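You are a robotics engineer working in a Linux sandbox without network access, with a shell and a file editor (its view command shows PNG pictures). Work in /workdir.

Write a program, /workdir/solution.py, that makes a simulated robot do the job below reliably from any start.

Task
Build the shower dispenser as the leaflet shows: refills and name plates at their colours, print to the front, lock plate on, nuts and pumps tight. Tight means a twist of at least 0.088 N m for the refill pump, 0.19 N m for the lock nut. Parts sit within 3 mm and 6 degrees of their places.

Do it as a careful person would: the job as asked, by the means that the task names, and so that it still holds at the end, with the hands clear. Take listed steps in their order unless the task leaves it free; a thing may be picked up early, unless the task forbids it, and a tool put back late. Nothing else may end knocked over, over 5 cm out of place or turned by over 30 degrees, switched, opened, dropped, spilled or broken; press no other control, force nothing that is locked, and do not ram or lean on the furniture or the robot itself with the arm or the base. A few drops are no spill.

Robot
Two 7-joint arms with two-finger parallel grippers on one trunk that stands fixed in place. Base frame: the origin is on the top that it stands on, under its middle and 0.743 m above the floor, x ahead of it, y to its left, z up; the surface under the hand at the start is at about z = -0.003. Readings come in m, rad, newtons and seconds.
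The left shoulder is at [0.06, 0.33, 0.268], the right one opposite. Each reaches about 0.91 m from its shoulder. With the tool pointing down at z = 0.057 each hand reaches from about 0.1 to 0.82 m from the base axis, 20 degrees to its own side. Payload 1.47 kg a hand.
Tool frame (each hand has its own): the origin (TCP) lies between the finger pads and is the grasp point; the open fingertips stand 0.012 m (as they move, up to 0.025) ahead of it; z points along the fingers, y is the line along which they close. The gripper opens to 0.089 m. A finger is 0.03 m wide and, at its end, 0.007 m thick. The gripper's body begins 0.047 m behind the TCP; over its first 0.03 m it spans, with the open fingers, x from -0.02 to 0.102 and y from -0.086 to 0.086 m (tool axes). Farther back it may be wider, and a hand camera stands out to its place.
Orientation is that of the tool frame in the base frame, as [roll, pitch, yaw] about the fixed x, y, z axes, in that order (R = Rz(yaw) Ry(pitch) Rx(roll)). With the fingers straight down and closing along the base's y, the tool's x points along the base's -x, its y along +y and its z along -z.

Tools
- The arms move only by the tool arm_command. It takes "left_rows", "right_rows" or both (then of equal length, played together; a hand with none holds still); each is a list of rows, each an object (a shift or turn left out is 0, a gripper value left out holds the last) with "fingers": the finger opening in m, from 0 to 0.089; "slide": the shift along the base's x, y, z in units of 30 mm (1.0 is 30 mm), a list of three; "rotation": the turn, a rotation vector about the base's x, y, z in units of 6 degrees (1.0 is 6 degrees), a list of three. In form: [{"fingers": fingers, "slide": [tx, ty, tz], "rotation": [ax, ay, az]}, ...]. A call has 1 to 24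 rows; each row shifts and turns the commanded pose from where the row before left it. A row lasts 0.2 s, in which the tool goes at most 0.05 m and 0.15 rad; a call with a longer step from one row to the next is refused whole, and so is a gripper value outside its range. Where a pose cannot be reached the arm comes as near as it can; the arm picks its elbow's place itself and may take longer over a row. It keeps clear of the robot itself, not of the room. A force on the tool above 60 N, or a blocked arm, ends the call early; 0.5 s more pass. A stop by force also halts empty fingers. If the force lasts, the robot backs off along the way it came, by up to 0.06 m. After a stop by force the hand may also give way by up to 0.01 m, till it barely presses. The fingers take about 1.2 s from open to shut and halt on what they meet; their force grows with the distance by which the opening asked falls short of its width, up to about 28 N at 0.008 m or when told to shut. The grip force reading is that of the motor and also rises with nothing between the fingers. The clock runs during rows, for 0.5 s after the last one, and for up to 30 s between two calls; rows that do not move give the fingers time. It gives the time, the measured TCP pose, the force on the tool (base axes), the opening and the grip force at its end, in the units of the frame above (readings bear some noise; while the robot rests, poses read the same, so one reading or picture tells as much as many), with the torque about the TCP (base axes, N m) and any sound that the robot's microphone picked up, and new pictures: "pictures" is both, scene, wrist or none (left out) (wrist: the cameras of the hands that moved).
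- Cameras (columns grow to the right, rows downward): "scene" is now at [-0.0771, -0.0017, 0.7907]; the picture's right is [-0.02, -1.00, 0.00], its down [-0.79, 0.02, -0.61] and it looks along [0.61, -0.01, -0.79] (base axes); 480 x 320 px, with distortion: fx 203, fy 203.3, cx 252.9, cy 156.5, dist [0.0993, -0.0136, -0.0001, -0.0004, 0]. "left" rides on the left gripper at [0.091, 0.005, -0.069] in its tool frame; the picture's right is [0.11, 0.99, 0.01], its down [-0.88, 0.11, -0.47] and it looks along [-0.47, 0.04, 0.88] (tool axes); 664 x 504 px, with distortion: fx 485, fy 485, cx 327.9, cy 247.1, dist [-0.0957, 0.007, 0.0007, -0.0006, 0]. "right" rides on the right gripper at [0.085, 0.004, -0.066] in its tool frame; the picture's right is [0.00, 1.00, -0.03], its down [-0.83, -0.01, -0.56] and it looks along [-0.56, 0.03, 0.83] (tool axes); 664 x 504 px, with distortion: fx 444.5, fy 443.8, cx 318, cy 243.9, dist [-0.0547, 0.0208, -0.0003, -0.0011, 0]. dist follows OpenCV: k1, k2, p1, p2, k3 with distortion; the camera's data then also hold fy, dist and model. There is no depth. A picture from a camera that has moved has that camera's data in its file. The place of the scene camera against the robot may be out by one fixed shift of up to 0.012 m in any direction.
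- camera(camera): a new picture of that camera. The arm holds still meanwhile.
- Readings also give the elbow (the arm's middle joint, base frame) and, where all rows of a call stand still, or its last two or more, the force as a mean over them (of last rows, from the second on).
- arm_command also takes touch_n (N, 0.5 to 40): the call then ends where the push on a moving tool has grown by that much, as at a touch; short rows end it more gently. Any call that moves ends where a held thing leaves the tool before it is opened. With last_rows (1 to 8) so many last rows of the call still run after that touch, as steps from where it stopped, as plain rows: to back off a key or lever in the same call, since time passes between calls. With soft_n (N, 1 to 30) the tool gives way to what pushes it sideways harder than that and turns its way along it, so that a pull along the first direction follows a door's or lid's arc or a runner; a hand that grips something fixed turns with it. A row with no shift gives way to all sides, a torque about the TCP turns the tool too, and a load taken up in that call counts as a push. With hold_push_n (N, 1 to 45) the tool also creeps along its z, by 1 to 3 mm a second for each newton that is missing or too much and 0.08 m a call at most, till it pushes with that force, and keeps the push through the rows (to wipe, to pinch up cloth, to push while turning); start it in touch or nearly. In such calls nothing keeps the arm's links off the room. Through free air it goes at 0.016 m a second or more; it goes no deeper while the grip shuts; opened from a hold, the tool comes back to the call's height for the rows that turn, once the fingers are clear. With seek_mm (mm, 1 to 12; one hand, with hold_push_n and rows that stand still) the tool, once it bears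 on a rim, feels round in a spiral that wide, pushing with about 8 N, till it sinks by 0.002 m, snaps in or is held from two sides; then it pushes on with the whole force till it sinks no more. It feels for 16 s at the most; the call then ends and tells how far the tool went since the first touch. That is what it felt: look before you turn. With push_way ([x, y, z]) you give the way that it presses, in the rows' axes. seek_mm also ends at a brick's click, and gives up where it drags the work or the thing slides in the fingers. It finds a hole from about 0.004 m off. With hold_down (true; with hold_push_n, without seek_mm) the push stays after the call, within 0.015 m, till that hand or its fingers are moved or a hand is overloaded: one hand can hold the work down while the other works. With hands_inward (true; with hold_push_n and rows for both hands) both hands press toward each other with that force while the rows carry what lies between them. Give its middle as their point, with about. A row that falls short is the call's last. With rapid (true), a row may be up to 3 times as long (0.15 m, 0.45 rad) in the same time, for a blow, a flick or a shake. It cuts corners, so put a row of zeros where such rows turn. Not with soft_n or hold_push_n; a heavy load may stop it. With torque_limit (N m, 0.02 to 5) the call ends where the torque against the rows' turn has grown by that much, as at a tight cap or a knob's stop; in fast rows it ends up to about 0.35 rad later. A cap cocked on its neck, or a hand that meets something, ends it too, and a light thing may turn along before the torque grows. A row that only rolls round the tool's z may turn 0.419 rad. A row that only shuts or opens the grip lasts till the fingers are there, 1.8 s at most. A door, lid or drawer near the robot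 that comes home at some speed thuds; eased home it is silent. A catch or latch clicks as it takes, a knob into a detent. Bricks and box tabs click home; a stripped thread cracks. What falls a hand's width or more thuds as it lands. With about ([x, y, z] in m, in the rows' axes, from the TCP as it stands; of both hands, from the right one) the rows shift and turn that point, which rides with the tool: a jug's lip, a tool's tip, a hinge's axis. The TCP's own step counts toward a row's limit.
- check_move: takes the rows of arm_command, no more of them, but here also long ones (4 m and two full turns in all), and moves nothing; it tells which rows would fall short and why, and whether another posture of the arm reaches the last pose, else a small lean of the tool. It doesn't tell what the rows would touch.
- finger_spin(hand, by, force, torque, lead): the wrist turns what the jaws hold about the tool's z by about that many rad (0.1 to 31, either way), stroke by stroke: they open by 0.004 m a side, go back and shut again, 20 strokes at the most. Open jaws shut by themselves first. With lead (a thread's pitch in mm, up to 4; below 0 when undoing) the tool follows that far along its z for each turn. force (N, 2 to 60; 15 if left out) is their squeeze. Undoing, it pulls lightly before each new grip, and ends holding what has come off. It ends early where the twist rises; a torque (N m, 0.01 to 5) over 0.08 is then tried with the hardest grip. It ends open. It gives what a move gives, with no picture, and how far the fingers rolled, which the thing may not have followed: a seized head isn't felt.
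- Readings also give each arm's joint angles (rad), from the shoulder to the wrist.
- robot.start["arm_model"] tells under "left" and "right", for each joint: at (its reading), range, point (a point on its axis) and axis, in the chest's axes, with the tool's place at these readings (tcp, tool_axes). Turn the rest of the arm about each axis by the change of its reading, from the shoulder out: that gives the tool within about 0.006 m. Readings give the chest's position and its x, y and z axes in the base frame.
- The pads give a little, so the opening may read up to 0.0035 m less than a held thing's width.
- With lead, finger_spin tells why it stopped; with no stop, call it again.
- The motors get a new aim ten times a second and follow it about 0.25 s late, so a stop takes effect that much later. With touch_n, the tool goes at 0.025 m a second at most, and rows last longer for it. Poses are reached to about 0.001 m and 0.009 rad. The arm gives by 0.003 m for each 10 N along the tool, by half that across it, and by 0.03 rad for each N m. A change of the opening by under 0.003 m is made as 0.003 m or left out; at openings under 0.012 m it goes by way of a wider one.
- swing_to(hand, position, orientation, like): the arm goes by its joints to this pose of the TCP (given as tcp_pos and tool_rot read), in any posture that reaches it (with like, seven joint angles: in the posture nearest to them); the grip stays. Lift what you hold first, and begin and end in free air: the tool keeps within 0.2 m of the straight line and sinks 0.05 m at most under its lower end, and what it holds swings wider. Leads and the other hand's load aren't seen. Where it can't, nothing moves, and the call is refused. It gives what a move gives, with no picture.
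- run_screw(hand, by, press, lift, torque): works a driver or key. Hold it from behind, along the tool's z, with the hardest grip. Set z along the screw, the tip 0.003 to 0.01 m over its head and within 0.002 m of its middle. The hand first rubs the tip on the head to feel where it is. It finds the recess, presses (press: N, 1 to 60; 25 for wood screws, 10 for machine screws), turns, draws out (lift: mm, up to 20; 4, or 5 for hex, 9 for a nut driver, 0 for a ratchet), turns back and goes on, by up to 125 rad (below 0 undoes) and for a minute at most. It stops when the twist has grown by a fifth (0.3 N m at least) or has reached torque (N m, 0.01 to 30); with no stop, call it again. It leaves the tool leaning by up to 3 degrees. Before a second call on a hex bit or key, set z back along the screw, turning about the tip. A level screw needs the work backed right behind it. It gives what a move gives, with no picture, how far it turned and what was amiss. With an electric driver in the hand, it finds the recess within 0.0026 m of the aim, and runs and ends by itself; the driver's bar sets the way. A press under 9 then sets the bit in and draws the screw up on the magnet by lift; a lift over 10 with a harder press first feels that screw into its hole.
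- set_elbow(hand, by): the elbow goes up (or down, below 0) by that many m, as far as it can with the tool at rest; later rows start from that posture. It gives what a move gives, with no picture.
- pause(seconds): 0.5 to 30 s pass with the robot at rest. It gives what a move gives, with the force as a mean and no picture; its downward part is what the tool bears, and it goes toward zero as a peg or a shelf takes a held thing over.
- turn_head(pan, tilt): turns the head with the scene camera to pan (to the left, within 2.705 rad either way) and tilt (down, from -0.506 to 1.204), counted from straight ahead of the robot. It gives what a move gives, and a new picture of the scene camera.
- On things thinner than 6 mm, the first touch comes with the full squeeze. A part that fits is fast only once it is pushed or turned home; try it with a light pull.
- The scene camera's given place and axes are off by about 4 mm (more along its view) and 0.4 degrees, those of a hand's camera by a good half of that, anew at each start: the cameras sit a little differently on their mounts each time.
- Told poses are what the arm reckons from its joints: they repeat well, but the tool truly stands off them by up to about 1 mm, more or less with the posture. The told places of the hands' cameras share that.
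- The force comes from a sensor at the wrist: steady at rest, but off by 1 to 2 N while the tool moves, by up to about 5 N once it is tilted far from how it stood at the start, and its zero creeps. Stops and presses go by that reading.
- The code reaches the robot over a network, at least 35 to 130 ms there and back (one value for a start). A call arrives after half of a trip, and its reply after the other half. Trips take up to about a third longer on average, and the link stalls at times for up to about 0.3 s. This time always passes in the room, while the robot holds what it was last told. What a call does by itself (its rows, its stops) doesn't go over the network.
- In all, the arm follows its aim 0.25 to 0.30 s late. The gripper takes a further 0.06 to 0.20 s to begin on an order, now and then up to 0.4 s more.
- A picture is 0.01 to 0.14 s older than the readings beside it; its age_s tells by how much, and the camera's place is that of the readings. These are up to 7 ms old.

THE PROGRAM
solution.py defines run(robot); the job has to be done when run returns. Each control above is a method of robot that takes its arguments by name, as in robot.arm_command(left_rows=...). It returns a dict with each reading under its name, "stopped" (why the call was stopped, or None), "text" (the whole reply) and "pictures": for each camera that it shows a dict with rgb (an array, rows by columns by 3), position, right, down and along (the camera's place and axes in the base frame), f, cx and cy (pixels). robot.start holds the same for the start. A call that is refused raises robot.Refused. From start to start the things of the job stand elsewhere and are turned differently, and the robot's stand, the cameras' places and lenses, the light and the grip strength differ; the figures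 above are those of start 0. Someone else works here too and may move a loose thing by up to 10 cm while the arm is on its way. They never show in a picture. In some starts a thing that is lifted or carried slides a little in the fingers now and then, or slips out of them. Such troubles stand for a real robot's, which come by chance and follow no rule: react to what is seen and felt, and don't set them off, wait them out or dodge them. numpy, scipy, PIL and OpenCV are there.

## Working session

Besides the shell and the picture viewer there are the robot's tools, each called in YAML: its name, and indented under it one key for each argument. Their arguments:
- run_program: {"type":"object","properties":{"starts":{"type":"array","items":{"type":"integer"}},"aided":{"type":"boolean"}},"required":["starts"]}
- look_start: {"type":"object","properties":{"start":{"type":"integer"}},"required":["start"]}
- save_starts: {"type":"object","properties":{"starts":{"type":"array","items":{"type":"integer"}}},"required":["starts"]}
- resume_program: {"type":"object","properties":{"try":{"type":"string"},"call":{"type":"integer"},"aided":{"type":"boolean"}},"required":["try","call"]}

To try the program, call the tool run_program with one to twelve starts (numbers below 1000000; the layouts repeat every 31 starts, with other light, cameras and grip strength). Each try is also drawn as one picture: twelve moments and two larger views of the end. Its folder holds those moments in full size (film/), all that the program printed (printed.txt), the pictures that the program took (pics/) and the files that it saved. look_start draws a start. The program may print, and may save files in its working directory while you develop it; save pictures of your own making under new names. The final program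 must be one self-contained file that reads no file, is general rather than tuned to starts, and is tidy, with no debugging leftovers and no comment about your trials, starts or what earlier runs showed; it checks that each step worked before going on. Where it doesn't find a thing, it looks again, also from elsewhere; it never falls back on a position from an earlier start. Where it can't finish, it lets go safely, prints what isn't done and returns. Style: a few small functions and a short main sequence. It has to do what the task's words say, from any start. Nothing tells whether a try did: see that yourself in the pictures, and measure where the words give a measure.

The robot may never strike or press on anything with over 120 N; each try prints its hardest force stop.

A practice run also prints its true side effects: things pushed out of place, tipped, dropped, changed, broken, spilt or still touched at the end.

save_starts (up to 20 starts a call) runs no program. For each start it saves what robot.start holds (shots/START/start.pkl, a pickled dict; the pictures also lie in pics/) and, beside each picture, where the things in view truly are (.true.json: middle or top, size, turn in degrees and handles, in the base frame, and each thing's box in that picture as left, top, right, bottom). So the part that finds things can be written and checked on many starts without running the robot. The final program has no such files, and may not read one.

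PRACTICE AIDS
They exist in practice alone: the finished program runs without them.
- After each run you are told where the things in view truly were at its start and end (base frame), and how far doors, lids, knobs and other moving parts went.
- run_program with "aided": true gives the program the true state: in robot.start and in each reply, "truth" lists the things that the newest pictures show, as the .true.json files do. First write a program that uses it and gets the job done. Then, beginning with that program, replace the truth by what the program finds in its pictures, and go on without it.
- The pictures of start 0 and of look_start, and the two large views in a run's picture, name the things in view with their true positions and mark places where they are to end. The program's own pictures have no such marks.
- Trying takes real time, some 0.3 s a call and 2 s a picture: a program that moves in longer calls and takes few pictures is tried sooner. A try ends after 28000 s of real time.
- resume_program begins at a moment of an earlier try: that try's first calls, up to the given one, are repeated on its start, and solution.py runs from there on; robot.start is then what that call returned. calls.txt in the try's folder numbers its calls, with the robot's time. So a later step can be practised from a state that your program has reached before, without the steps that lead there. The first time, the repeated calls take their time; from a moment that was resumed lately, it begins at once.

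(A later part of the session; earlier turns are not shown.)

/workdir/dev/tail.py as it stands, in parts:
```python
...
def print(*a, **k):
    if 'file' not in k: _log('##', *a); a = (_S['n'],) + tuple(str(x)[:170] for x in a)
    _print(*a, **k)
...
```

run_program:
  starts: [108,109,110,111,112,113,114,115,116,117,118,119]
  aided: false

```text
start 108: the program ran to its end; ended at 1877 s after 990 calls; force stops 0; side effects: none; picture: runs/047_start108/film.png
truly, at the start (base frame, m): dispenser stand middle [0.509, 0.035, 0.069], turned 46.0 degrees; shampoo refill middle [0.656, -0.264, 0.065], turned 110.0 degrees; shampoo plate middle [0.471, -0.151, 0.019], turned -75.0 degrees; conditioner refill middle [0.447, -0.283, 0.065], turned -131.0 degrees; conditioner plate middle [0.535, -0.17, 0.019], turned 87.0 degrees; body wash refill middle [0.539, -0.25, 0.065], turned 135.0 degrees; body wash plate middle [0.61, -0.174, 0.019], turned 87.0 degrees; lock plate middle [0.519, 0.392, 0.018], turned 41.0 degrees; lock nut middle [0.581, 0.335, 0.01], turned -110.0 degrees; lock nut middle [0.515, 0.298, 0.01], turned -75.0 degrees; refill pump middle [0.656, 0.305, 0.054], turned 114.0 degrees; refill pump middle [0.575, 0.267, 0.054], turned 73.0 degrees; refill pump middle [0.493, 0.232, 0.054], turned 114.0 degrees; shower dispenser leaflet middle [0.219, 0.021, 0.131], turned 83.0 degrees; bottle tray middle [0.545, -0.22, 0.006], turned 89.0 degrees; pump tray middle [0.546, 0.324, 0.035], turned 114.0 degrees
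truly, at the end (base frame, m): dispenser stand middle [0.509, 0.036, 0.069], turned 46.0 degrees; shampoo refill middle [0.457, 0.004, 0.076], turned 45.0 degrees; shampoo plate middle [0.497, -0.037, 0.03], turned 46.0 degrees; conditioner refill middle [0.499, 0.047, 0.076], turned 46.0 degrees; conditioner plate middle [0.539, 0.007, 0.03], turned 45.0 degrees; body wash refill middle [0.54, 0.089, 0.076], turned 45.0 degrees; body wash plate middle [0.58, 0.05, 0.03], turned 45.0 degrees; lock plate middle [0.498, 0.046, 0.12], turned -134.0 degrees; lock nut middle [0.57, 0.121, 0.131], turned 125.0 degrees; lock nut middle [0.426, -0.029, 0.131], turned -156.0 degrees; refill pump middle [0.459, 0.001, 0.121], turned 46.0 degrees; refill pump middle [0.501, 0.044, 0.121], turned 47.0 degrees; refill pump middle [0.542, 0.086, 0.121], turned 45.0 degrees
Once more, as the teal refill slipped out of the fingers.
Once more, as the teal refill slipped out of the fingers.
The dispenser is built.

start 109: the program ran to its end; ended at 2001 s after 1152 calls; force stops 0; side effects: none; picture: runs/047_start109/film.png
truly, at the start (base frame, m): dispenser stand middle [0.423, 0.03, 0.062], turned 119.0 degrees; shampoo refill middle [0.413, -0.248, 0.058], turned -70.0 degrees; shampoo plate middle [0.569, -0.159, 0.017], turned 92.0 degrees; conditioner refill middle [0.592, -0.262, 0.058], turned 28.0 degrees; conditioner plate middle [0.417, -0.177, 0.017], turned 96.0 degrees; body wash refill middle [0.513, -0.271, 0.058], turned 25.0 degrees; body wash plate middle [0.497, -0.185, 0.017], turned -69.0 degrees; lock plate middle [0.506, 0.375, 0.016], turned 177.0 degrees; lock nut middle [0.535, 0.307, 0.009], turned 62.0 degrees;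 lock nut middle [0.475, 0.314, 0.009], turned -15.0 degrees; refill pump middle [0.553, 0.235, 0.048], turned 73.0 degrees; refill pump middle [0.455, 0.267, 0.045], turned 55.0 degrees; refill pump middle [0.402, 0.281, 0.048], turned 73.0 degrees; pump tray middle [0.491, 0.312, 0.031], turned 73.0 degrees; shower dispenser leaflet middle [0.203, 0.059, 0.131], turned 88.0 degrees; bottle tray middle [0.507, -0.208, 0.005], turned 93.0 degrees
truly, at the end (base frame, m): dispenser stand middle [0.423, 0.03, 0.062], turned 119.0 degrees; shampoo refill middle [0.437, -0.023, 0.067], turned 118.0 degrees; shampoo plate middle [0.481, 0.002, 0.027], turned 119.0 degrees; conditioner refill middle [0.411, 0.023, 0.067], turned 118.0 degrees; conditioner plate middle [0.456, 0.048, 0.027], turned 119.0 degrees; body wash refill middle [0.387, 0.069, 0.067], turned 119.0 degrees; body wash plate middle [0.43, 0.094, 0.027], turned 119.0 degrees; lock plate middle [0.412, 0.024, 0.107], turned 119.0 degrees; lock nut middle [0.367, 0.104, 0.116], turned 133.0 degrees; lock nut middle [0.456, -0.057, 0.116], turned 55.0 degrees; refill pump middle [0.389, 0.071, 0.108], turned 121.0 degrees; refill pump middle [0.414, 0.025, 0.108], turned 118.0 degrees; refill pump middle [0.44, -0.021, 0.108], turned 116.0 degrees
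The dispenser is built.

start 110: the program ran to its end; ended at 1761 s after 927 calls; force stops 0; side effects: none; picture: runs/047_start110/film.png
truly, at the start (base frame, m): dispenser stand middle [0.494, -0.009, 0.064], turned -3.0 degrees; shampoo refill middle [0.64, -0.298, 0.06], turned -65.0 degrees; shampoo plate middle [0.624, -0.166, 0.014], turned 96.0 degrees; conditioner refill middle [0.451, -0.279, 0.06], turned 15.0 degrees; conditioner plate middle [0.441, -0.163, 0.014], turned 91.0 degrees; body wash refill middle [0.532, -0.301, 0.06], turned -28.0 degrees; body wash plate middle [0.527, -0.186, 0.014], turned -75.0 degrees; lock plate middle [0.541, 0.344, 0.012], turned 179.0 degrees; lock nut middle [0.566, 0.26, 0.005], turned 154.0 degrees; lock nut middle [0.468, 0.271, 0.005], turned -176.0 degrees; refill pump middle [0.626, 0.212, 0.049], turned 87.0 degrees; refill pump middle [0.537, 0.217, 0.049], turned 87.0 degrees; refill pump middle [0.448, 0.221, 0.049], turned 65.0 degrees; bottle tray middle [0.549, -0.229, 0.0], turned 93.0 degrees; shower dispenser leaflet middle [0.24, 0.074, 0.126], turned 81.0 degrees; yellow t-shirt middle [0.351, -0.47, 0.025], its own corners (two of the hem, then the upper outer ends) [[0.349, -0.391, -0.006], [0.355, -0.463, -0.006], [0.251, -0.516, -0.006], [0.43, -0.418, -0.006]], the middle of its top edge [0.326, -0.553, -0.002], 20% lying open
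truly, at the end (base frame, m): dispenser stand middle [0.494, -0.008, 0.064], turned -3.0 degrees; shampoo refill middle [0.436, 0.01, 0.07], turned -4.0 degrees; shampoo plate middle [0.432, -0.047, 0.024], turned -3.0 degrees; conditioner refill middle [0.494, 0.007, 0.07], turned -4.0 degrees; conditioner plate middle [0.492, -0.05, 0.024], turned -3.0 degrees; body wash refill middle [0.554, 0.003, 0.07], turned -5.0 degrees; body wash plate middle [0.551, -0.053, 0.024], turned -3.0 degrees; lock plate middle [0.496, 0.007, 0.115], turned -4.0 degrees; lock nut middle [0.391, 0.012, 0.125], turned 92.0 degrees; lock nut middle [0.598, 0.001, 0.125], turned -62.0 degrees; refill pump middle [0.435, 0.007, 0.116], turned -2.0 degrees; refill pump middle [0.494, 0.003, 0.116], turned -3.0 degrees; refill pump middle [0.554, 0.0, 0.116], turned -5.0 degrees
The dispenser is built.

start 111: the program ran to its end; ended at 1792 s after 1008 calls; force stops 0; side effects: none; picture: runs/047_start111/film.png
truly, at the start (base frame, m): dispenser stand middle [0.585, -0.094, 0.061], turned 168.0 degrees; shampoo refill middle [0.547, -0.331, 0.058], turned -133.0 degrees; shampoo plate middle [0.559, -0.237, 0.017], turned -85.0 degrees; conditioner refill middle [0.618, -0.304, 0.058], turned -3.0 degrees; conditioner plate middle [0.455, -0.227, 0.017], turned 102.0 degrees; body wash refill middle [0.444, -0.303, 0.058], turned 11.0 degrees; body wash plate middle [0.644, -0.213, 0.017], turned -96.0 degrees; lock plate middle [0.519, 0.263, 0.015], turned 25.0 degrees; lock nut middle [0.533, 0.205, 0.009], turned -168.0 degrees; lock nut middle [0.503, 0.183, 0.009], turned 100.0 degrees; refill pump middle [0.608, 0.148, 0.048], turned 114.0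 degrees; refill pump middle [0.53, 0.141, 0.048], turned 94.0 degrees; refill pump middle [0.451, 0.135, 0.048], turned 94.0 degrees; pump tray middle [0.522, 0.197, 0.031], turned 94.0 degrees; bottle tray middle [0.546, -0.274, 0.005], turned 87.0 degrees; shower dispenser leaflet middle [0.217, -0.004, 0.131], turned 106.0 degrees
truly, at the end (base frame, m): dispenser stand middle [0.582, -0.094, 0.061], turned 166.0 degrees; shampoo refill middle [0.631, -0.119, 0.067], turned 164.0 degrees; shampoo plate middle [0.643, -0.07, 0.026], turned 167.0 degrees; conditioner refill middle [0.579, -0.106, 0.067], turned 164.0 degrees; conditioner plate middle [0.591, -0.058, 0.026], turned 166.0 degrees; body wash refill middle [0.528, -0.094, 0.067], turned 164.0 degrees; body wash plate middle [0.54, -0.045, 0.026], turned 167.0 degrees; lock plate middle [0.578, -0.106, 0.106], turned -14.0 degrees; lock nut middle [0.669, -0.128, 0.116], turned -54.0 degrees; lock nut middle [0.49, -0.085, 0.116], turned -21.0 degrees; refill pump middle [0.529, -0.091, 0.107], turned 167.0 degrees; refill pump middle [0.58, -0.103, 0.107], turned 167.0 degrees; refill pump middle [0.632, -0.116, 0.107], turned 166.0 degrees
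The dispenser is built.

start 112: the program ran to its end; ended at 2210 s after 1280 calls; force stops 0; side effects: none; picture: runs/047_start112/film.png
truly, at the start (base frame, m): dispenser stand middle [0.525, 0.034, 0.06], turned -133.0 degrees; shampoo refill middle [0.592, -0.268, 0.056], turned -102.0 degrees; shampoo plate middle [0.54, -0.147, 0.011], turned 80.0 degrees; conditioner refill middle [0.525, -0.24, 0.056], turned -138.0 degrees; conditioner plate middle [0.427, -0.167, 0.011], turned 97.0 degrees; body wash refill middle [0.434, -0.246, 0.056], turned 30.0 degrees; body wash plate middle [0.626, -0.133, 0.011], turned 98.0 degrees; lock plate middle [0.489, 0.419, 0.01], turned -17.0 degrees; lock nut middle [0.521, 0.337, 0.003], turned 89.0 degrees; lock nut middle [0.437, 0.338, 0.003], turned -164.0 degrees; refill pump middle [0.574, 0.283, 0.045], turned 87.0 degrees; refill pump middle [0.487, 0.287, 0.045], turned 117.0 degrees; refill pump middle [0.401, 0.291, 0.045], turned 87.0 degrees; pump tray middle [0.487, 0.348, 0.027], turned 87.0 degrees; bottle tray middle [0.529, -0.208, -0.002], turned 93.0 degrees; shower dispenser leaflet middle [0.202, 0.006, 0.124], turned 91.0 degrees
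truly, at the end (base frame, m): dispenser stand middle [0.525, 0.035, 0.06], turned -133.0 degrees; shampoo refill middle [0.575, 0.067, 0.066], turned -134.0 degrees; shampoo plate middle [0.535, 0.105, 0.021], turned -134.0 degrees; conditioner refill middle [0.535, 0.025, 0.066], turned -134.0 degrees; conditioner plate middle [0.496, 0.063, 0.021], turned -133.0 degrees; body wash refill middle [0.495, -0.016, 0.066], turned -134.0 degrees; body wash plate middle [0.455, 0.021, 0.021], turned -133.0 degrees; lock plate middle [0.535, 0.025, 0.109], turned -134.0 degrees; lock nut middle [0.604, 0.098, 0.12], turned -116.0 degrees; lock nut middle [0.466, -0.048, 0.12], turned -23.0 degrees; refill pump middle [0.493, -0.014, 0.11], turned -135.0 degrees; refill pump middle [0.533, 0.028, 0.11], turned -137.0 degrees; refill pump middle [0.572, 0.07, 0.11], turned -131.0 degrees
The dispenser is built.

start 113: the program ran to its end; ended at 1982 s after 1155 calls; force stops 0; side effects: none; picture: runs/047_start113/film.png
truly, at the start (base frame, m): dispenser stand middle [0.502, 0.071, 0.063], turned -86.0 degrees; shampoo refill middle [0.434, -0.224, 0.059], turned 168.0 degrees; shampoo plate middle [0.458, -0.141, 0.016], turned 97.0 degrees; conditioner refill middle [0.362, -0.24, 0.059], turned 156.0 degrees; conditioner plate middle [0.351, -0.125, 0.016], turned -102.0 degrees; body wash refill middle [0.503, -0.273, 0.059], turned 0.0 degrees; body wash plate middle [0.508, -0.164, 0.016], turned 88.0 degrees; lock plate middle [0.53, 0.42, 0.014], turned 2.0 degrees; lock nut middle [0.594, 0.352, 0.007], turned 97.0 degrees; lock nut middle [0.516, 0.342, 0.007], turned 30.0 degrees; refill pump middle [0.625, 0.295, 0.049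], turned 93.0 degrees; refill pump middle [0.541, 0.291, 0.049], turned 96.0 degrees; refill pump middle [0.457, 0.286, 0.049], turned 93.0 degrees; bottle tray middle [0.441, -0.203, 0.003], turned 86.0 degrees; shower dispenser leaflet middle [0.194, 0.064, 0.129], turned 86.0 degrees; yellow t-shirt middle [0.291, -0.425, 0.028], its own corners (two of the hem, then the upper outer ends) [[0.292, -0.345, -0.003], [0.295, -0.418, -0.003], [0.189, -0.467, -0.003], [0.371, -0.375, -0.003]], the middle of its top edge [0.262, -0.507, 0.001], 20% lying open
truly, at the end (base frame, m): dispenser stand middle [0.502, 0.072, 0.063], turned -86.0 degrees; shampoo refill middle [0.512, 0.128, 0.069], turned -86.0 degrees; shampoo plate middle [0.458, 0.124, 0.026], turned -85.0 degrees; conditioner refill middle [0.516, 0.073, 0.069], turned -88.0 degrees; conditioner plate middle [0.463, 0.068, 0.026], turned -85.0 degrees; body wash refill middle [0.519, 0.017, 0.069], turned -86.0 degrees; body wash plate middle [0.467, 0.011, 0.026], turned -86.0 degrees; lock plate middle [0.515, 0.073, 0.112], turned 94.0 degrees; lock nut middle [0.508, 0.171, 0.121], turned -126.0 degrees; lock nut middle [0.523, -0.025, 0.121], turned -12.0 degrees; refill pump middle [0.509, 0.128, 0.113], turned -85.0 degrees; refill pump middle [0.512, 0.072, 0.113], turned -84.0 degrees; refill pump middle [0.516, 0.017, 0.113], turned -86.0 degrees
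The dispenser is built.

start 114: the program ran to its end; ended at 2784 s after 1440 calls; force stops 0; side effects: none; picture: runs/047_start114/film.png
truly, at the start (base frame, m): dispenser stand middle [0.572, -0.015, 0.057], turned 104.0 degrees; shampoo refill middle [0.593, -0.283, 0.053], turned 25.0 degrees; shampoo plate middle [0.484, -0.238, 0.011], turned -77.0 degrees; conditioner refill middle [0.528, -0.326, 0.053], turned -144.0 degrees; conditioner plate middle [0.564, -0.221, 0.011], turned -91.0 degrees; body wash refill middle [0.425, -0.326, 0.053], turned 17.0 degrees; body wash plate middle [0.41, -0.212, 0.011], turned -81.0 degrees; lock plate middle [0.496, 0.34, 0.01], turned -165.0 degrees; lock nut middle [0.543, 0.294, 0.003], turned 109.0 degrees; lock nut middle [0.456, 0.254, 0.003], turned -81.0 degrees; refill pump middle [0.55, 0.209, 0.039], turned 82.0 degrees; refill pump middle [0.494, 0.221, 0.043], turned 87.0 degrees; refill pump middle [0.412, 0.224, 0.043], turned 46.0 degrees; bottle tray middle [0.513, -0.272, -0.001], turned 99.0 degrees; shower dispenser leaflet middle [0.206, -0.03, 0.125], turned 98.0 degrees; pump tray middle [0.494, 0.279, 0.026], turned 87.0 degrees
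truly, at the end (base frame, m): dispenser stand middle [0.564, -0.013, 0.057], turned 104.0 degrees; shampoo refill middle [0.564, -0.069, 0.063], turned 102.0 degrees; shampoo plate middle [0.615, -0.058, 0.021], turned 104.0 degrees; conditioner refill middle [0.552, -0.016, 0.063], turned 103.0 degrees; conditioner plate middle [0.602, -0.004, 0.021], turned 104.0 degrees; body wash refill middle [0.539, 0.037, 0.063], turned 102.0 degrees; body wash plate middle [0.589, 0.049, 0.021], turned 104.0 degrees; lock plate middle [0.551, -0.016, 0.104], turned -77.0 degrees; lock nut middle [0.573, -0.108, 0.113], turned -131.0 degrees; lock nut middle [0.529, 0.076, 0.113], turned 28.0 degrees; refill pump middle [0.542, 0.037, 0.105], turned 103.0 degrees; refill pump middle [0.555, -0.016, 0.105], turned 104.0 degrees; refill pump middle [0.567, -0.069, 0.105], turned 101.0 degrees
Once more, as the pump is not where it was expected.
Once more, as something is in the way to the pump.
Once more, as something is in the way to the pump.
Once more, as something is in the way to the pump.
Once more, as the jaws did not close on the pump.
The dispenser is built.

start 115: the program ran to its end; ended at 2505 s after 1322 calls; force stops 0; side effects: none; picture: runs/047_start115/film.png
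truly, at the start (base frame, m): dispenser stand middle [0.484, -0.07, 0.057], turned -11.0 degrees; shampoo refill middle [0.444, -0.34, 0.053], turned -83.0 degrees; shampoo plate middle [0.365, -0.27, 0.013], turned -70.0 degrees; conditioner refill middle [0.374, -0.362, 0.053], turned -45.0 degrees; conditioner plate middle [0.524, -0.27, 0.013], turned -102.0 degrees; body wash refill middle [0.529, -0.37, 0.053], turned -93.0 degrees; body wash plate middle [0.445, -0.265, 0.013], turned -80.0 degrees; lock plate middle [0.521, 0.256, 0.011], turned -41.0 degrees; lock nut middle [0.514, 0.191, 0.005], turned 85.0 degrees; lock nut middle [0.461, 0.242, 0.005], turned 90.0 degrees; refill pump middle [0.535, 0.117, 0.043], turned 60.0 degrees; refill pump middle [0.465, 0.156, 0.043], turned 17.0 degrees; refill pump middle [0.398, 0.196, 0.043], turned 60.0 degrees; bottle tray middle [0.462, -0.308, 0.0], turned 92.0 degrees; pump tray middle [0.491, 0.207, 0.026], turned 60.0 degrees; shower dispenser leaflet middle [0.181, -0.044, 0.127], turned 92.0 degrees
truly, at the end (base frame, m): dispenser stand middle [0.484, -0.061, 0.057], turned -9.0 degrees; shampoo refill middle [0.434, -0.04, 0.063], turned -10.0 degrees; shampoo plate middle [0.425, -0.09, 0.022], turned -9.0 degrees; conditioner refill middle [0.486, -0.048, 0.063], turned -10.0 degrees; conditioner plate middle [0.478, -0.098, 0.022], turned -9.0 degrees; body wash refill middle [0.538, -0.057, 0.063], turned -11.0 degrees; body wash plate middle [0.531, -0.107, 0.022], turned -9.0 degrees; lock plate middle [0.485, -0.049, 0.102], turned -9.0 degrees; lock nut middle [0.395, -0.034, 0.112], turned -178.0 degrees; lock nut middle [0.577, -0.063, 0.112], turned 12.0 degrees; refill pump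 middle [0.434, -0.043, 0.103], turned -7.0 degrees; refill pump middle [0.486, -0.051, 0.103], turned -8.0 degrees; refill pump middle [0.538, -0.06, 0.103], turned -10.0 degrees
Once more, as the lock plate slipped out of the fingers.
Once more, as something is in the way to the brass nut.
Once more, as the pump does not go into its seat.
The dispenser is built.

start 116: the program ran to its end; ended at 1649 s after 896 calls; force stops 0; side effects: none; picture: runs/047_start116/film.png
truly, at the start (base frame, m): dispenser stand middle [0.552, -0.021, 0.066], turned -145.0 degrees; shampoo refill middle [0.504, -0.32, 0.062], turned 136.0 degrees; shampoo plate middle [0.5, -0.228, 0.016], turned 100.0 degrees; conditioner refill middle [0.429, -0.345, 0.062], turned 3.0 degrees; conditioner plate middle [0.585, -0.226, 0.016], turned 95.0 degrees; body wash refill middle [0.592, -0.316, 0.062], turned 6.0 degrees; body wash plate middle [0.416, -0.232, 0.016], turned 92.0 degrees; lock plate middle [0.536, 0.338, 0.015], turned 12.0 degrees; lock nut middle [0.544, 0.241, 0.008], turned -130.0 degrees; lock nut middle [0.473, 0.245, 0.008], turned -40.0 degrees; refill pump middle [0.601, 0.186, 0.051], turned 79.0 degrees; refill pump middle [0.513, 0.202, 0.051], turned 79.0 degrees; refill pump middle [0.427, 0.218, 0.051], turned 100.0 degrees; bottle tray middle [0.518, -0.279, 0.003], turned 91.0 degrees; pump tray middle [0.521, 0.264, 0.032], turned 79.0 degrees; yellow t-shirt middle [0.317, -0.504, 0.027], its own corners (two of the hem, then the upper outer ends) [[0.315, -0.425, -0.003], [0.322, -0.497, -0.003], [0.218, -0.55, -0.003], [0.396, -0.451, -0.003]], the middle of its top edge [0.293, -0.587, 0.001], 20% lying open
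truly, at the end (base frame, m): dispenser stand middle [0.552, -0.021, 0.066], turned -145.0 degrees; shampoo refill middle [0.609, 0.0, 0.073], turned -146.0 degrees; shampoo plate middle [0.578, 0.047, 0.027], turned -145.0 degrees; conditioner refill middle [0.561, -0.033, 0.073], turned -146.0 degrees; conditioner plate middle [0.529, 0.013, 0.027], turned -145.0 degrees; body wash refill middle [0.512, -0.066, 0.073], turned -146.0 degrees; body wash plate middle [0.479, -0.021, 0.027], turned -145.0 degrees; lock plate middle [0.561, -0.033, 0.117], turned -145.0 degrees; lock nut middle [0.645, 0.026, 0.127], turned 14.0 degrees; lock nut middle [0.476, -0.092, 0.127], turned 102.0 degrees; refill pump middle [0.51, -0.064, 0.118], turned -145.0 degrees; refill pump middle [0.559, -0.03, 0.118], turned -145.0 degrees; refill pump middle [0.607, 0.003, 0.118], turned -149.0 degrees
The dispenser is built.

start 117: the program ran to its end; ended at 1955 s after 1080 calls; force stops 0; side effects: none; picture: runs/047_start117/film.png
truly, at the start (base frame, m): dispenser stand middle [0.473, 0.09, 0.064], turned 102.0 degrees; shampoo refill middle [0.601, -0.207, 0.06], turned -16.0 degrees; shampoo plate middle [0.57, -0.109, 0.014], turned -93.0 degrees; conditioner refill middle [0.512, -0.223, 0.06], turned -163.0 degrees; conditioner plate middle [0.516, -0.103, 0.014], turned 94.0 degrees; body wash refill middle [0.428, -0.227, 0.06], turned -162.0 degrees; body wash plate middle [0.401, -0.118, 0.014], turned 88.0 degrees; lock plate middle [0.539, 0.427, 0.013], turned 162.0 degrees; lock nut middle [0.538, 0.325, 0.005], turned -10.0 degrees; lock nut middle [0.46, 0.39, 0.005], turned 73.0 degrees; refill pump middle [0.562, 0.263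, 0.049], turned 63.0 degrees; refill pump middle [0.482, 0.303, 0.049], turned 63.0 degrees; refill pump middle [0.403, 0.343, 0.049], turned 63.0 degrees; bottle tray middle [0.503, -0.165, 0.001], turned 92.0 degrees; pump tray middle [0.507, 0.36, 0.03], turned 63.0 degrees; shower dispenser leaflet middle [0.171, 0.017, 0.126], turned 84.0 degrees
truly, at the end (base frame, m): dispenser stand middle [0.472, 0.09, 0.064], turned 102.0 degrees; shampoo refill middle [0.469, 0.029, 0.071], turned 101.0 degrees; shampoo plate middle [0.525, 0.041, 0.025], turned 102.0 degrees; conditioner refill middle [0.458, 0.088, 0.071], turned 101.0 degrees; conditioner plate middle [0.513, 0.099, 0.025], turned 102.0 degrees; body wash refill middle [0.446, 0.145, 0.071], turned 101.0 degrees; body wash plate middle [0.501, 0.156, 0.025], turned 102.0 degrees; lock plate middle [0.458, 0.088, 0.115], turned 101.0 degrees; lock nut middle [0.437, 0.188, 0.125], turned 116.0 degrees; lock nut middle [0.478, -0.014, 0.125], turned 10.0 degrees; refill pump middle [0.45, 0.145, 0.116], turned 100.0 degrees; refill pump middle [0.461, 0.088, 0.116], turned 100.0 degrees; refill pump middle [0.473, 0.03, 0.116], turned 99.0 degrees
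Once more, as the orange refill slipped out of the fingers.
Once more, as the purple name plate slipped out of the fingers.
The dispenser is built.

start 118: the program ran to its end; ended at 1956 s after 1018 calls; force stops 0; side effects: none; picture: runs/047_start118/film.png
truly, at the start (base frame, m): dispenser stand middle [0.436, -0.008, 0.063], turned 7.0 degrees; shampoo refill middle [0.525, -0.29, 0.059], turned -109.0 degrees; shampoo plate middle [0.445, -0.172, 0.015], turned 101.0 degrees; conditioner refill middle [0.353, -0.257, 0.059], turned -52.0 degrees; conditioner plate middle [0.366, -0.164, 0.015], turned 90.0 degrees; body wash refill middle [0.465, -0.245, 0.059], turned -18.0 degrees; body wash plate middle [0.555, -0.186, 0.015], turned -98.0 degrees; lock plate middle [0.518, 0.342, 0.013], turned -7.0 degrees; lock nut middle [0.524, 0.265, 0.006], turned 171.0 degrees; lock nut middle [0.485, 0.254, 0.006], turned -53.0 degrees; refill pump middle [0.563, 0.208, 0.044], turned 101.0 degrees; refill pump middle [0.505, 0.212, 0.048], turned 84.0 degrees; refill pump middle [0.421, 0.221, 0.048], turned 74.0 degrees; pump tray middle [0.508, 0.272, 0.03], turned 84.0 degrees; shower dispenser leaflet middle [0.189, 0.045, 0.128], turned 79.0 degrees; bottle tray middle [0.457, -0.214, 0.002], turned 83.0 degrees
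truly, at the end (base frame, m): dispenser stand middle [0.436, -0.006, 0.063], turned 8.0 degrees; shampoo refill middle [0.378, 0.0, 0.069], turned 8.0 degrees; shampoo plate middle [0.386, -0.054, 0.025], turned 8.0 degrees; conditioner refill middle [0.433, 0.008, 0.069], turned 8.0 degrees; conditioner plate middle [0.442, -0.045, 0.025], turned 8.0 degrees; body wash refill middle [0.49, 0.016, 0.069], turned 7.0 degrees; body wash plate middle [0.497, -0.037, 0.025], turned 8.0 degrees; lock plate middle [0.433, 0.008, 0.111], turned -172.0 degrees; lock nut middle [0.336, -0.006, 0.121], turned -82.0 degrees; refill pump middle [0.379, -0.003, 0.112], turned 11.0 degrees; refill pump middle [0.434, 0.005, 0.112], turned 8.0 degrees; refill pump middle [0.49, 0.013, 0.112], turned 9.0 degrees
Once more, as the purple name plate slipped out of the fingers.
Once more, as the orange name plate slipped out of the fingers.
The dispenser is built.

start 119: the program ran to its end; ended at 1733 s after 915 calls; force stops 0; side effects: none; picture: runs/047_start119/film.png
truly, at the start (base frame, m): dispenser stand middle [0.578, -0.002, 0.068], turned 161.0 degrees; shampoo refill middle [0.58, -0.268, 0.064], turned 179.0 degrees; shampoo plate middle [0.462, -0.155, 0.019], turned -94.0 degrees; conditioner refill middle [0.371, -0.288, 0.064], turned -171.0 degrees; conditioner plate middle [0.383, -0.151, 0.019], turned -111.0 degrees; body wash refill middle [0.477, -0.254, 0.064], turned -30.0 degrees; body wash plate middle [0.549, -0.189, 0.019], turned -93.0 degrees; lock plate middle [0.545, 0.351, 0.018], turned -178.0 degrees; lock nut middle [0.577, 0.303, 0.011], turned -142.0 degrees; lock nut middle [0.49, 0.266, 0.011], turned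 8.0 degrees; refill pump middle [0.644, 0.226, 0.053], turned 95.0 degrees; refill pump middle [0.558, 0.218, 0.053], turned 95.0 degrees; refill pump middle [0.473, 0.21, 0.053], turned 94.0 degrees; bottle tray middle [0.482, -0.224, 0.006], turned 88.0 degrees; shower dispenser leaflet middle [0.242, 0.105, 0.132], turned 84.0 degrees; pump tray middle [0.549, 0.278, 0.034], turned 95.0 degrees
truly, at the end (base frame, m): dispenser stand middle [0.578, -0.002, 0.068], turned 161.0 degrees; shampoo refill middle [0.627, -0.035, 0.074], turned 161.0 degrees; shampoo plate middle [0.646, 0.016, 0.029], turned 161.0 degrees; conditioner refill middle [0.574, -0.016, 0.074], turned 161.0 degrees; conditioner plate middle [0.592, 0.036, 0.029], turned 161.0 degrees; body wash refill middle [0.52, 0.003, 0.074], turned 161.0 degrees; body wash plate middle [0.537, 0.055, 0.029], turned 161.0 degrees; lock plate middle [0.574, -0.016, 0.117], turned 160.0 degrees; lock nut middle [0.668, -0.048, 0.127], turned 64.0 degrees; lock nut middle [0.479, 0.017, 0.127], turned 81.0 degrees; refill pump middle [0.521, 0.007, 0.118], turned 157.0 degrees; refill pump middle [0.575, -0.013, 0.118], turned 162.0 degrees; refill pump middle [0.629, -0.032, 0.118], turned 160.0 degrees
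The dispenser is built.
```

View /workdir/runs/047_start118/film.png

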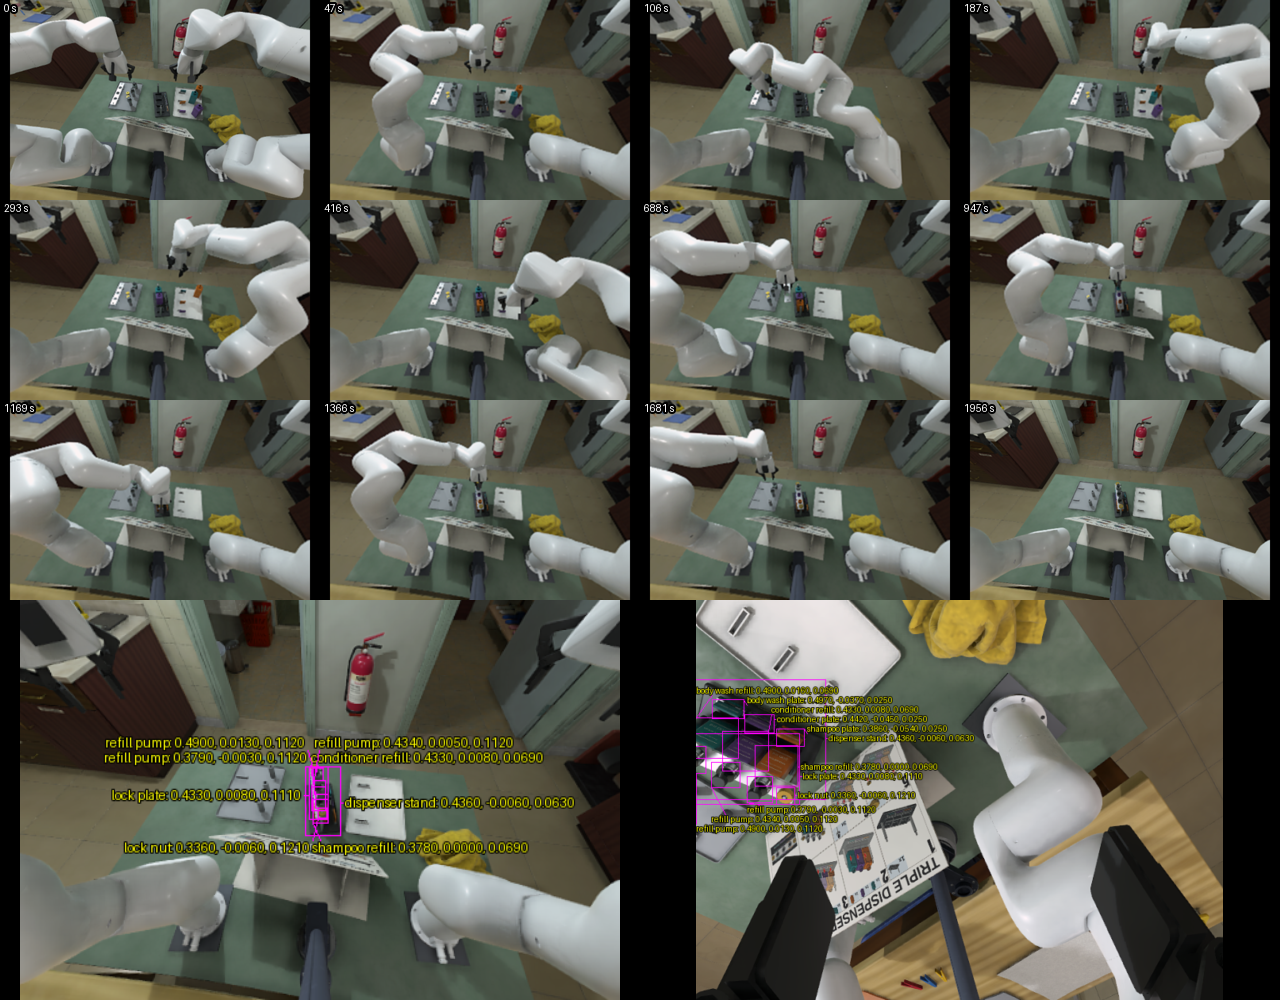

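```bash
cd /workdir && ls runs/047_start118 runs/047_start118/film; ls runs/047_start118/pics | tail -12; ls runs/047_start118/pics | wc -l; tail -5 runs/047_start118/calls.txt | cut -c1-300
```

```text
runs/047_start118:
calls.txt
film
film.png
pics
printed.txt
solution.py

runs/047_start118/film:
00_0s.png
01_47s.png
02_106s.png
03_187s.png
04_293s.png
05_416s.png
06_688s.png
07_947s.png
08_1169s.png
09_1366s.png
10_1681s.png
11_1956s.png
983_left.json
983_left.png
986_left.json
986_left.png
989_left.json
989_left.png
991_left.json
991_left.png
996_left.json
996_left.png
999_left.json
999_left.png
294
1014 1950.3 s camera
1015 1952.3 s pause
1016 1952.4 s camera
1017 1953.6 s arm_command
1018 1956.4 s swing_to
```

```bash
cd /workdir && python3 - <<'E'
import glob,cv2,re,numpy as np,os
def pics(s): return sorted(glob.glob(f'runs/047_start{s}/pics/*.png'),key=lambda p:int(os.path.basename(p).split('_')[0]))
P=pics(118)[-9:]
ims=[]
for p in P:
    im=cv2.resize(cv2.imread(p),(520,395)); cv2.putText(im,os.path.basename(p),(5,20),0,0.6,(0,255,255),2); ims.append(im)
cv2.imwrite('pics/end118.png',np.vstack([np.hstack(ims[i:i+3]) for i in (0,3,6)]))
E
```

```text
(no output)
```

View /workdir/pics/end118.png

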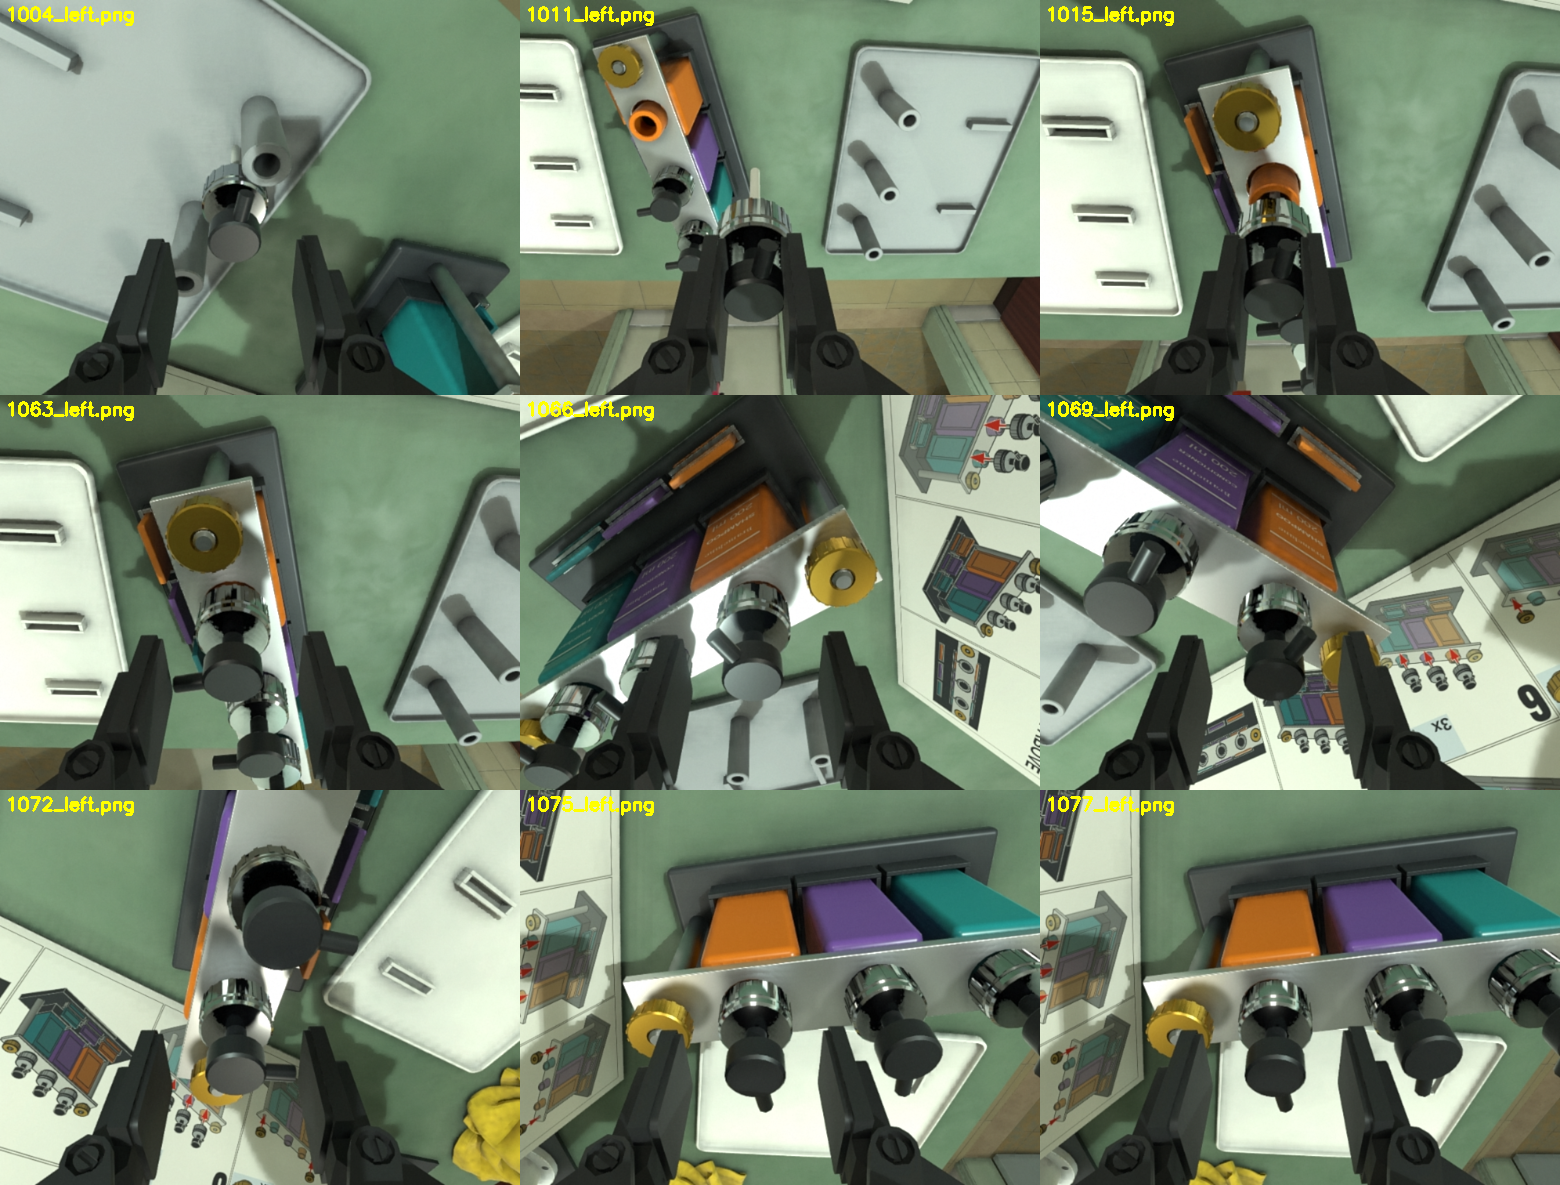

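```bash
cd /workdir && cat > /tmp/mont.py <<'E'
import glob,cv2,sys,numpy as np,os
s,lo,hi,step,out,cols,w=sys.argv[1],int(sys.argv[2]),int(sys.argv[3]),int(sys.argv[4]),sys.argv[5],int(sys.argv[6]),int(sys.argv[7])
n=lambda p:int(os.path.basename(p).split('_')[0])
P=[p for p in sorted(glob.glob(f'runs/047_start{s}/pics/*.png'),key=n) if lo<=n(p)<=hi][::step]
ims=[]
for p in P:
    im=cv2.resize(cv2.imread(p),(w,w*504//664),interpolation=cv2.INTER_AREA); cv2.putText(im,str(n(p)),(3,16),0,0.55,(0,255,255),2); ims.append(im)
while len(ims)%cols: ims.append(0*ims[0])
cv2.imwrite(out,np.vstack([np.hstack(ims[i:i+cols]) for i in range(0,len(ims),cols)])); print(len(P))
E
python3 /tmp/mont.py 118 900 1000 1 pics/a118.png 5 320; for s in 114 115; do ls runs/047_start$s/pics/*.png | xargs -n1 basename | cut -d_ -f1 | sort -n | tr '\n' ' '; echo; done
```

```text
17
000 000 000 005 008 012 016 019 025 031 034 039 044 048 055 058 062 068 074 077 083 089 093 097 100 104 108 112 115 120 124 130 138 145 149 155 158 164 172 178 182 188 191 197 205 213 218 223 226 234 242 248 253 258 261 267 274 280 284 290 294 299 307 311 316 321 324 329 337 341 345 351 354 360 367 373 461 467 470 475 482 486 587 592 595 601 608 613 662 665 668 672 675 677 733 739 790 793 796 799 803 805 810 813 818 825 829 877 880 883 887 890 892 897 900 904 907 910 914 917 920 923 926 929 933 936 939 942 945 952 960 963 966 970 973 976 979 982 985 988 991 994 998 1001 1009 1016 1019 1022 1026 1029 1032 1035 1038 1041 1045 1048 1051 1054 1057 1064 1070 1073 1076 1080 1083 1087 1090 1093 1096 1099 1102 1105 1108 1111 1119 1127 1135 1138 1145 1153 1158 1175 1178 1181 1186 1189 1192 1195 1198 1201 1248 1251 1254 1257 1260 1262 1318 1323 1370 1373 1376 1379 1382 1384 1440 1445 1494 1497 1500 1503 1506 1508 
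000 000 000 005 008 012 016 019 025 031 036 042 046 050 055 059 062 067 072 075 081 087 090 094 097 101 105 109 112 116 119 122 127 130 136 144 150 154 160 163 169 176 182 186 192 195 201 208 215 219 224 228 235 243 248 253 258 261 267 275 281 287 293 297 303 311 316 321 328 331 336 346 349 352 357 360 363 368 371 374 379 382 385 389 392 397 404 408 413 418 421 427 434 437 440 445 448 451 455 459 462 466 469 472 476 479 484 491 496 575 580 583 589 596 600 679 684 688 693 700 704 762 765 768 771 775 777 839 843 855 860 917 920 923 926 929 931 987 992 1050 1053 1056 1059 1062 1064 1120 1125 1183 1186 1189 1192 1195 1197 1202 1205 1210 1217 1221 1275 1278 1281 1284 1287 1289 1294 1297 1303 1310 1314 1368 1371 1374 1377 1380 1383 
```

View /workdir/pics/a118.png

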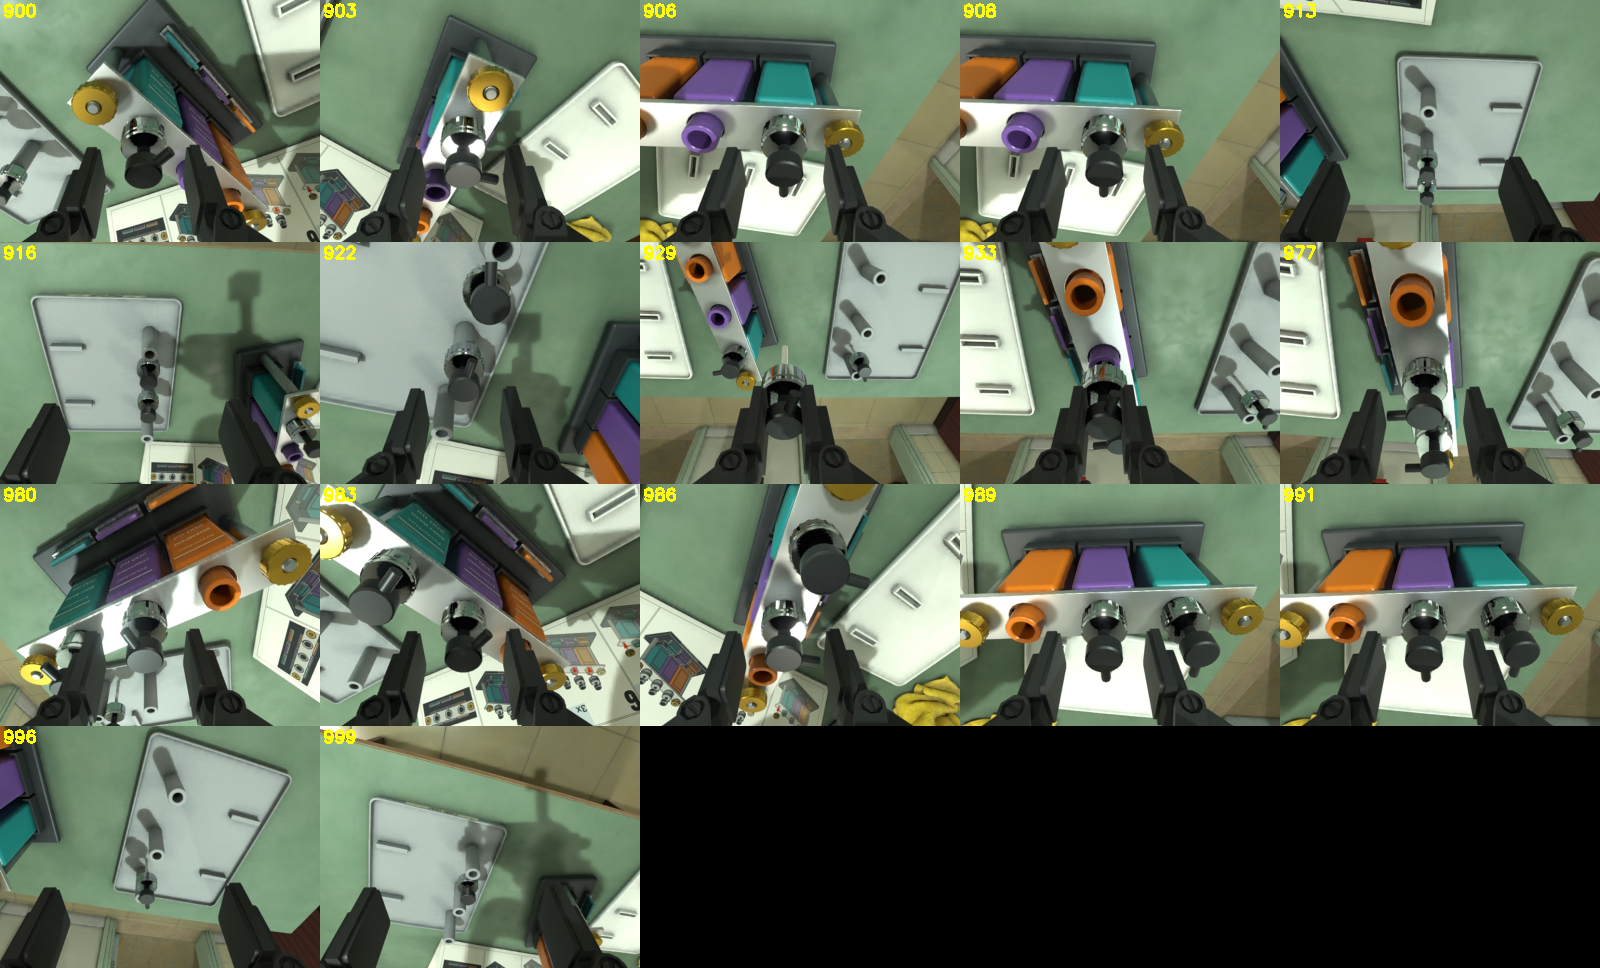

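```bash
cd /workdir && python3 /tmp/mont.py 114 895 1160 2 pics/a114.png 7 230; python3 /tmp/mont.py 115 336 445 1 pics/a115.png 7 230; python3 /tmp/mont.py 115 1200 1390 1 pics/b115.png 6 260
```

```text
34
26
22
```

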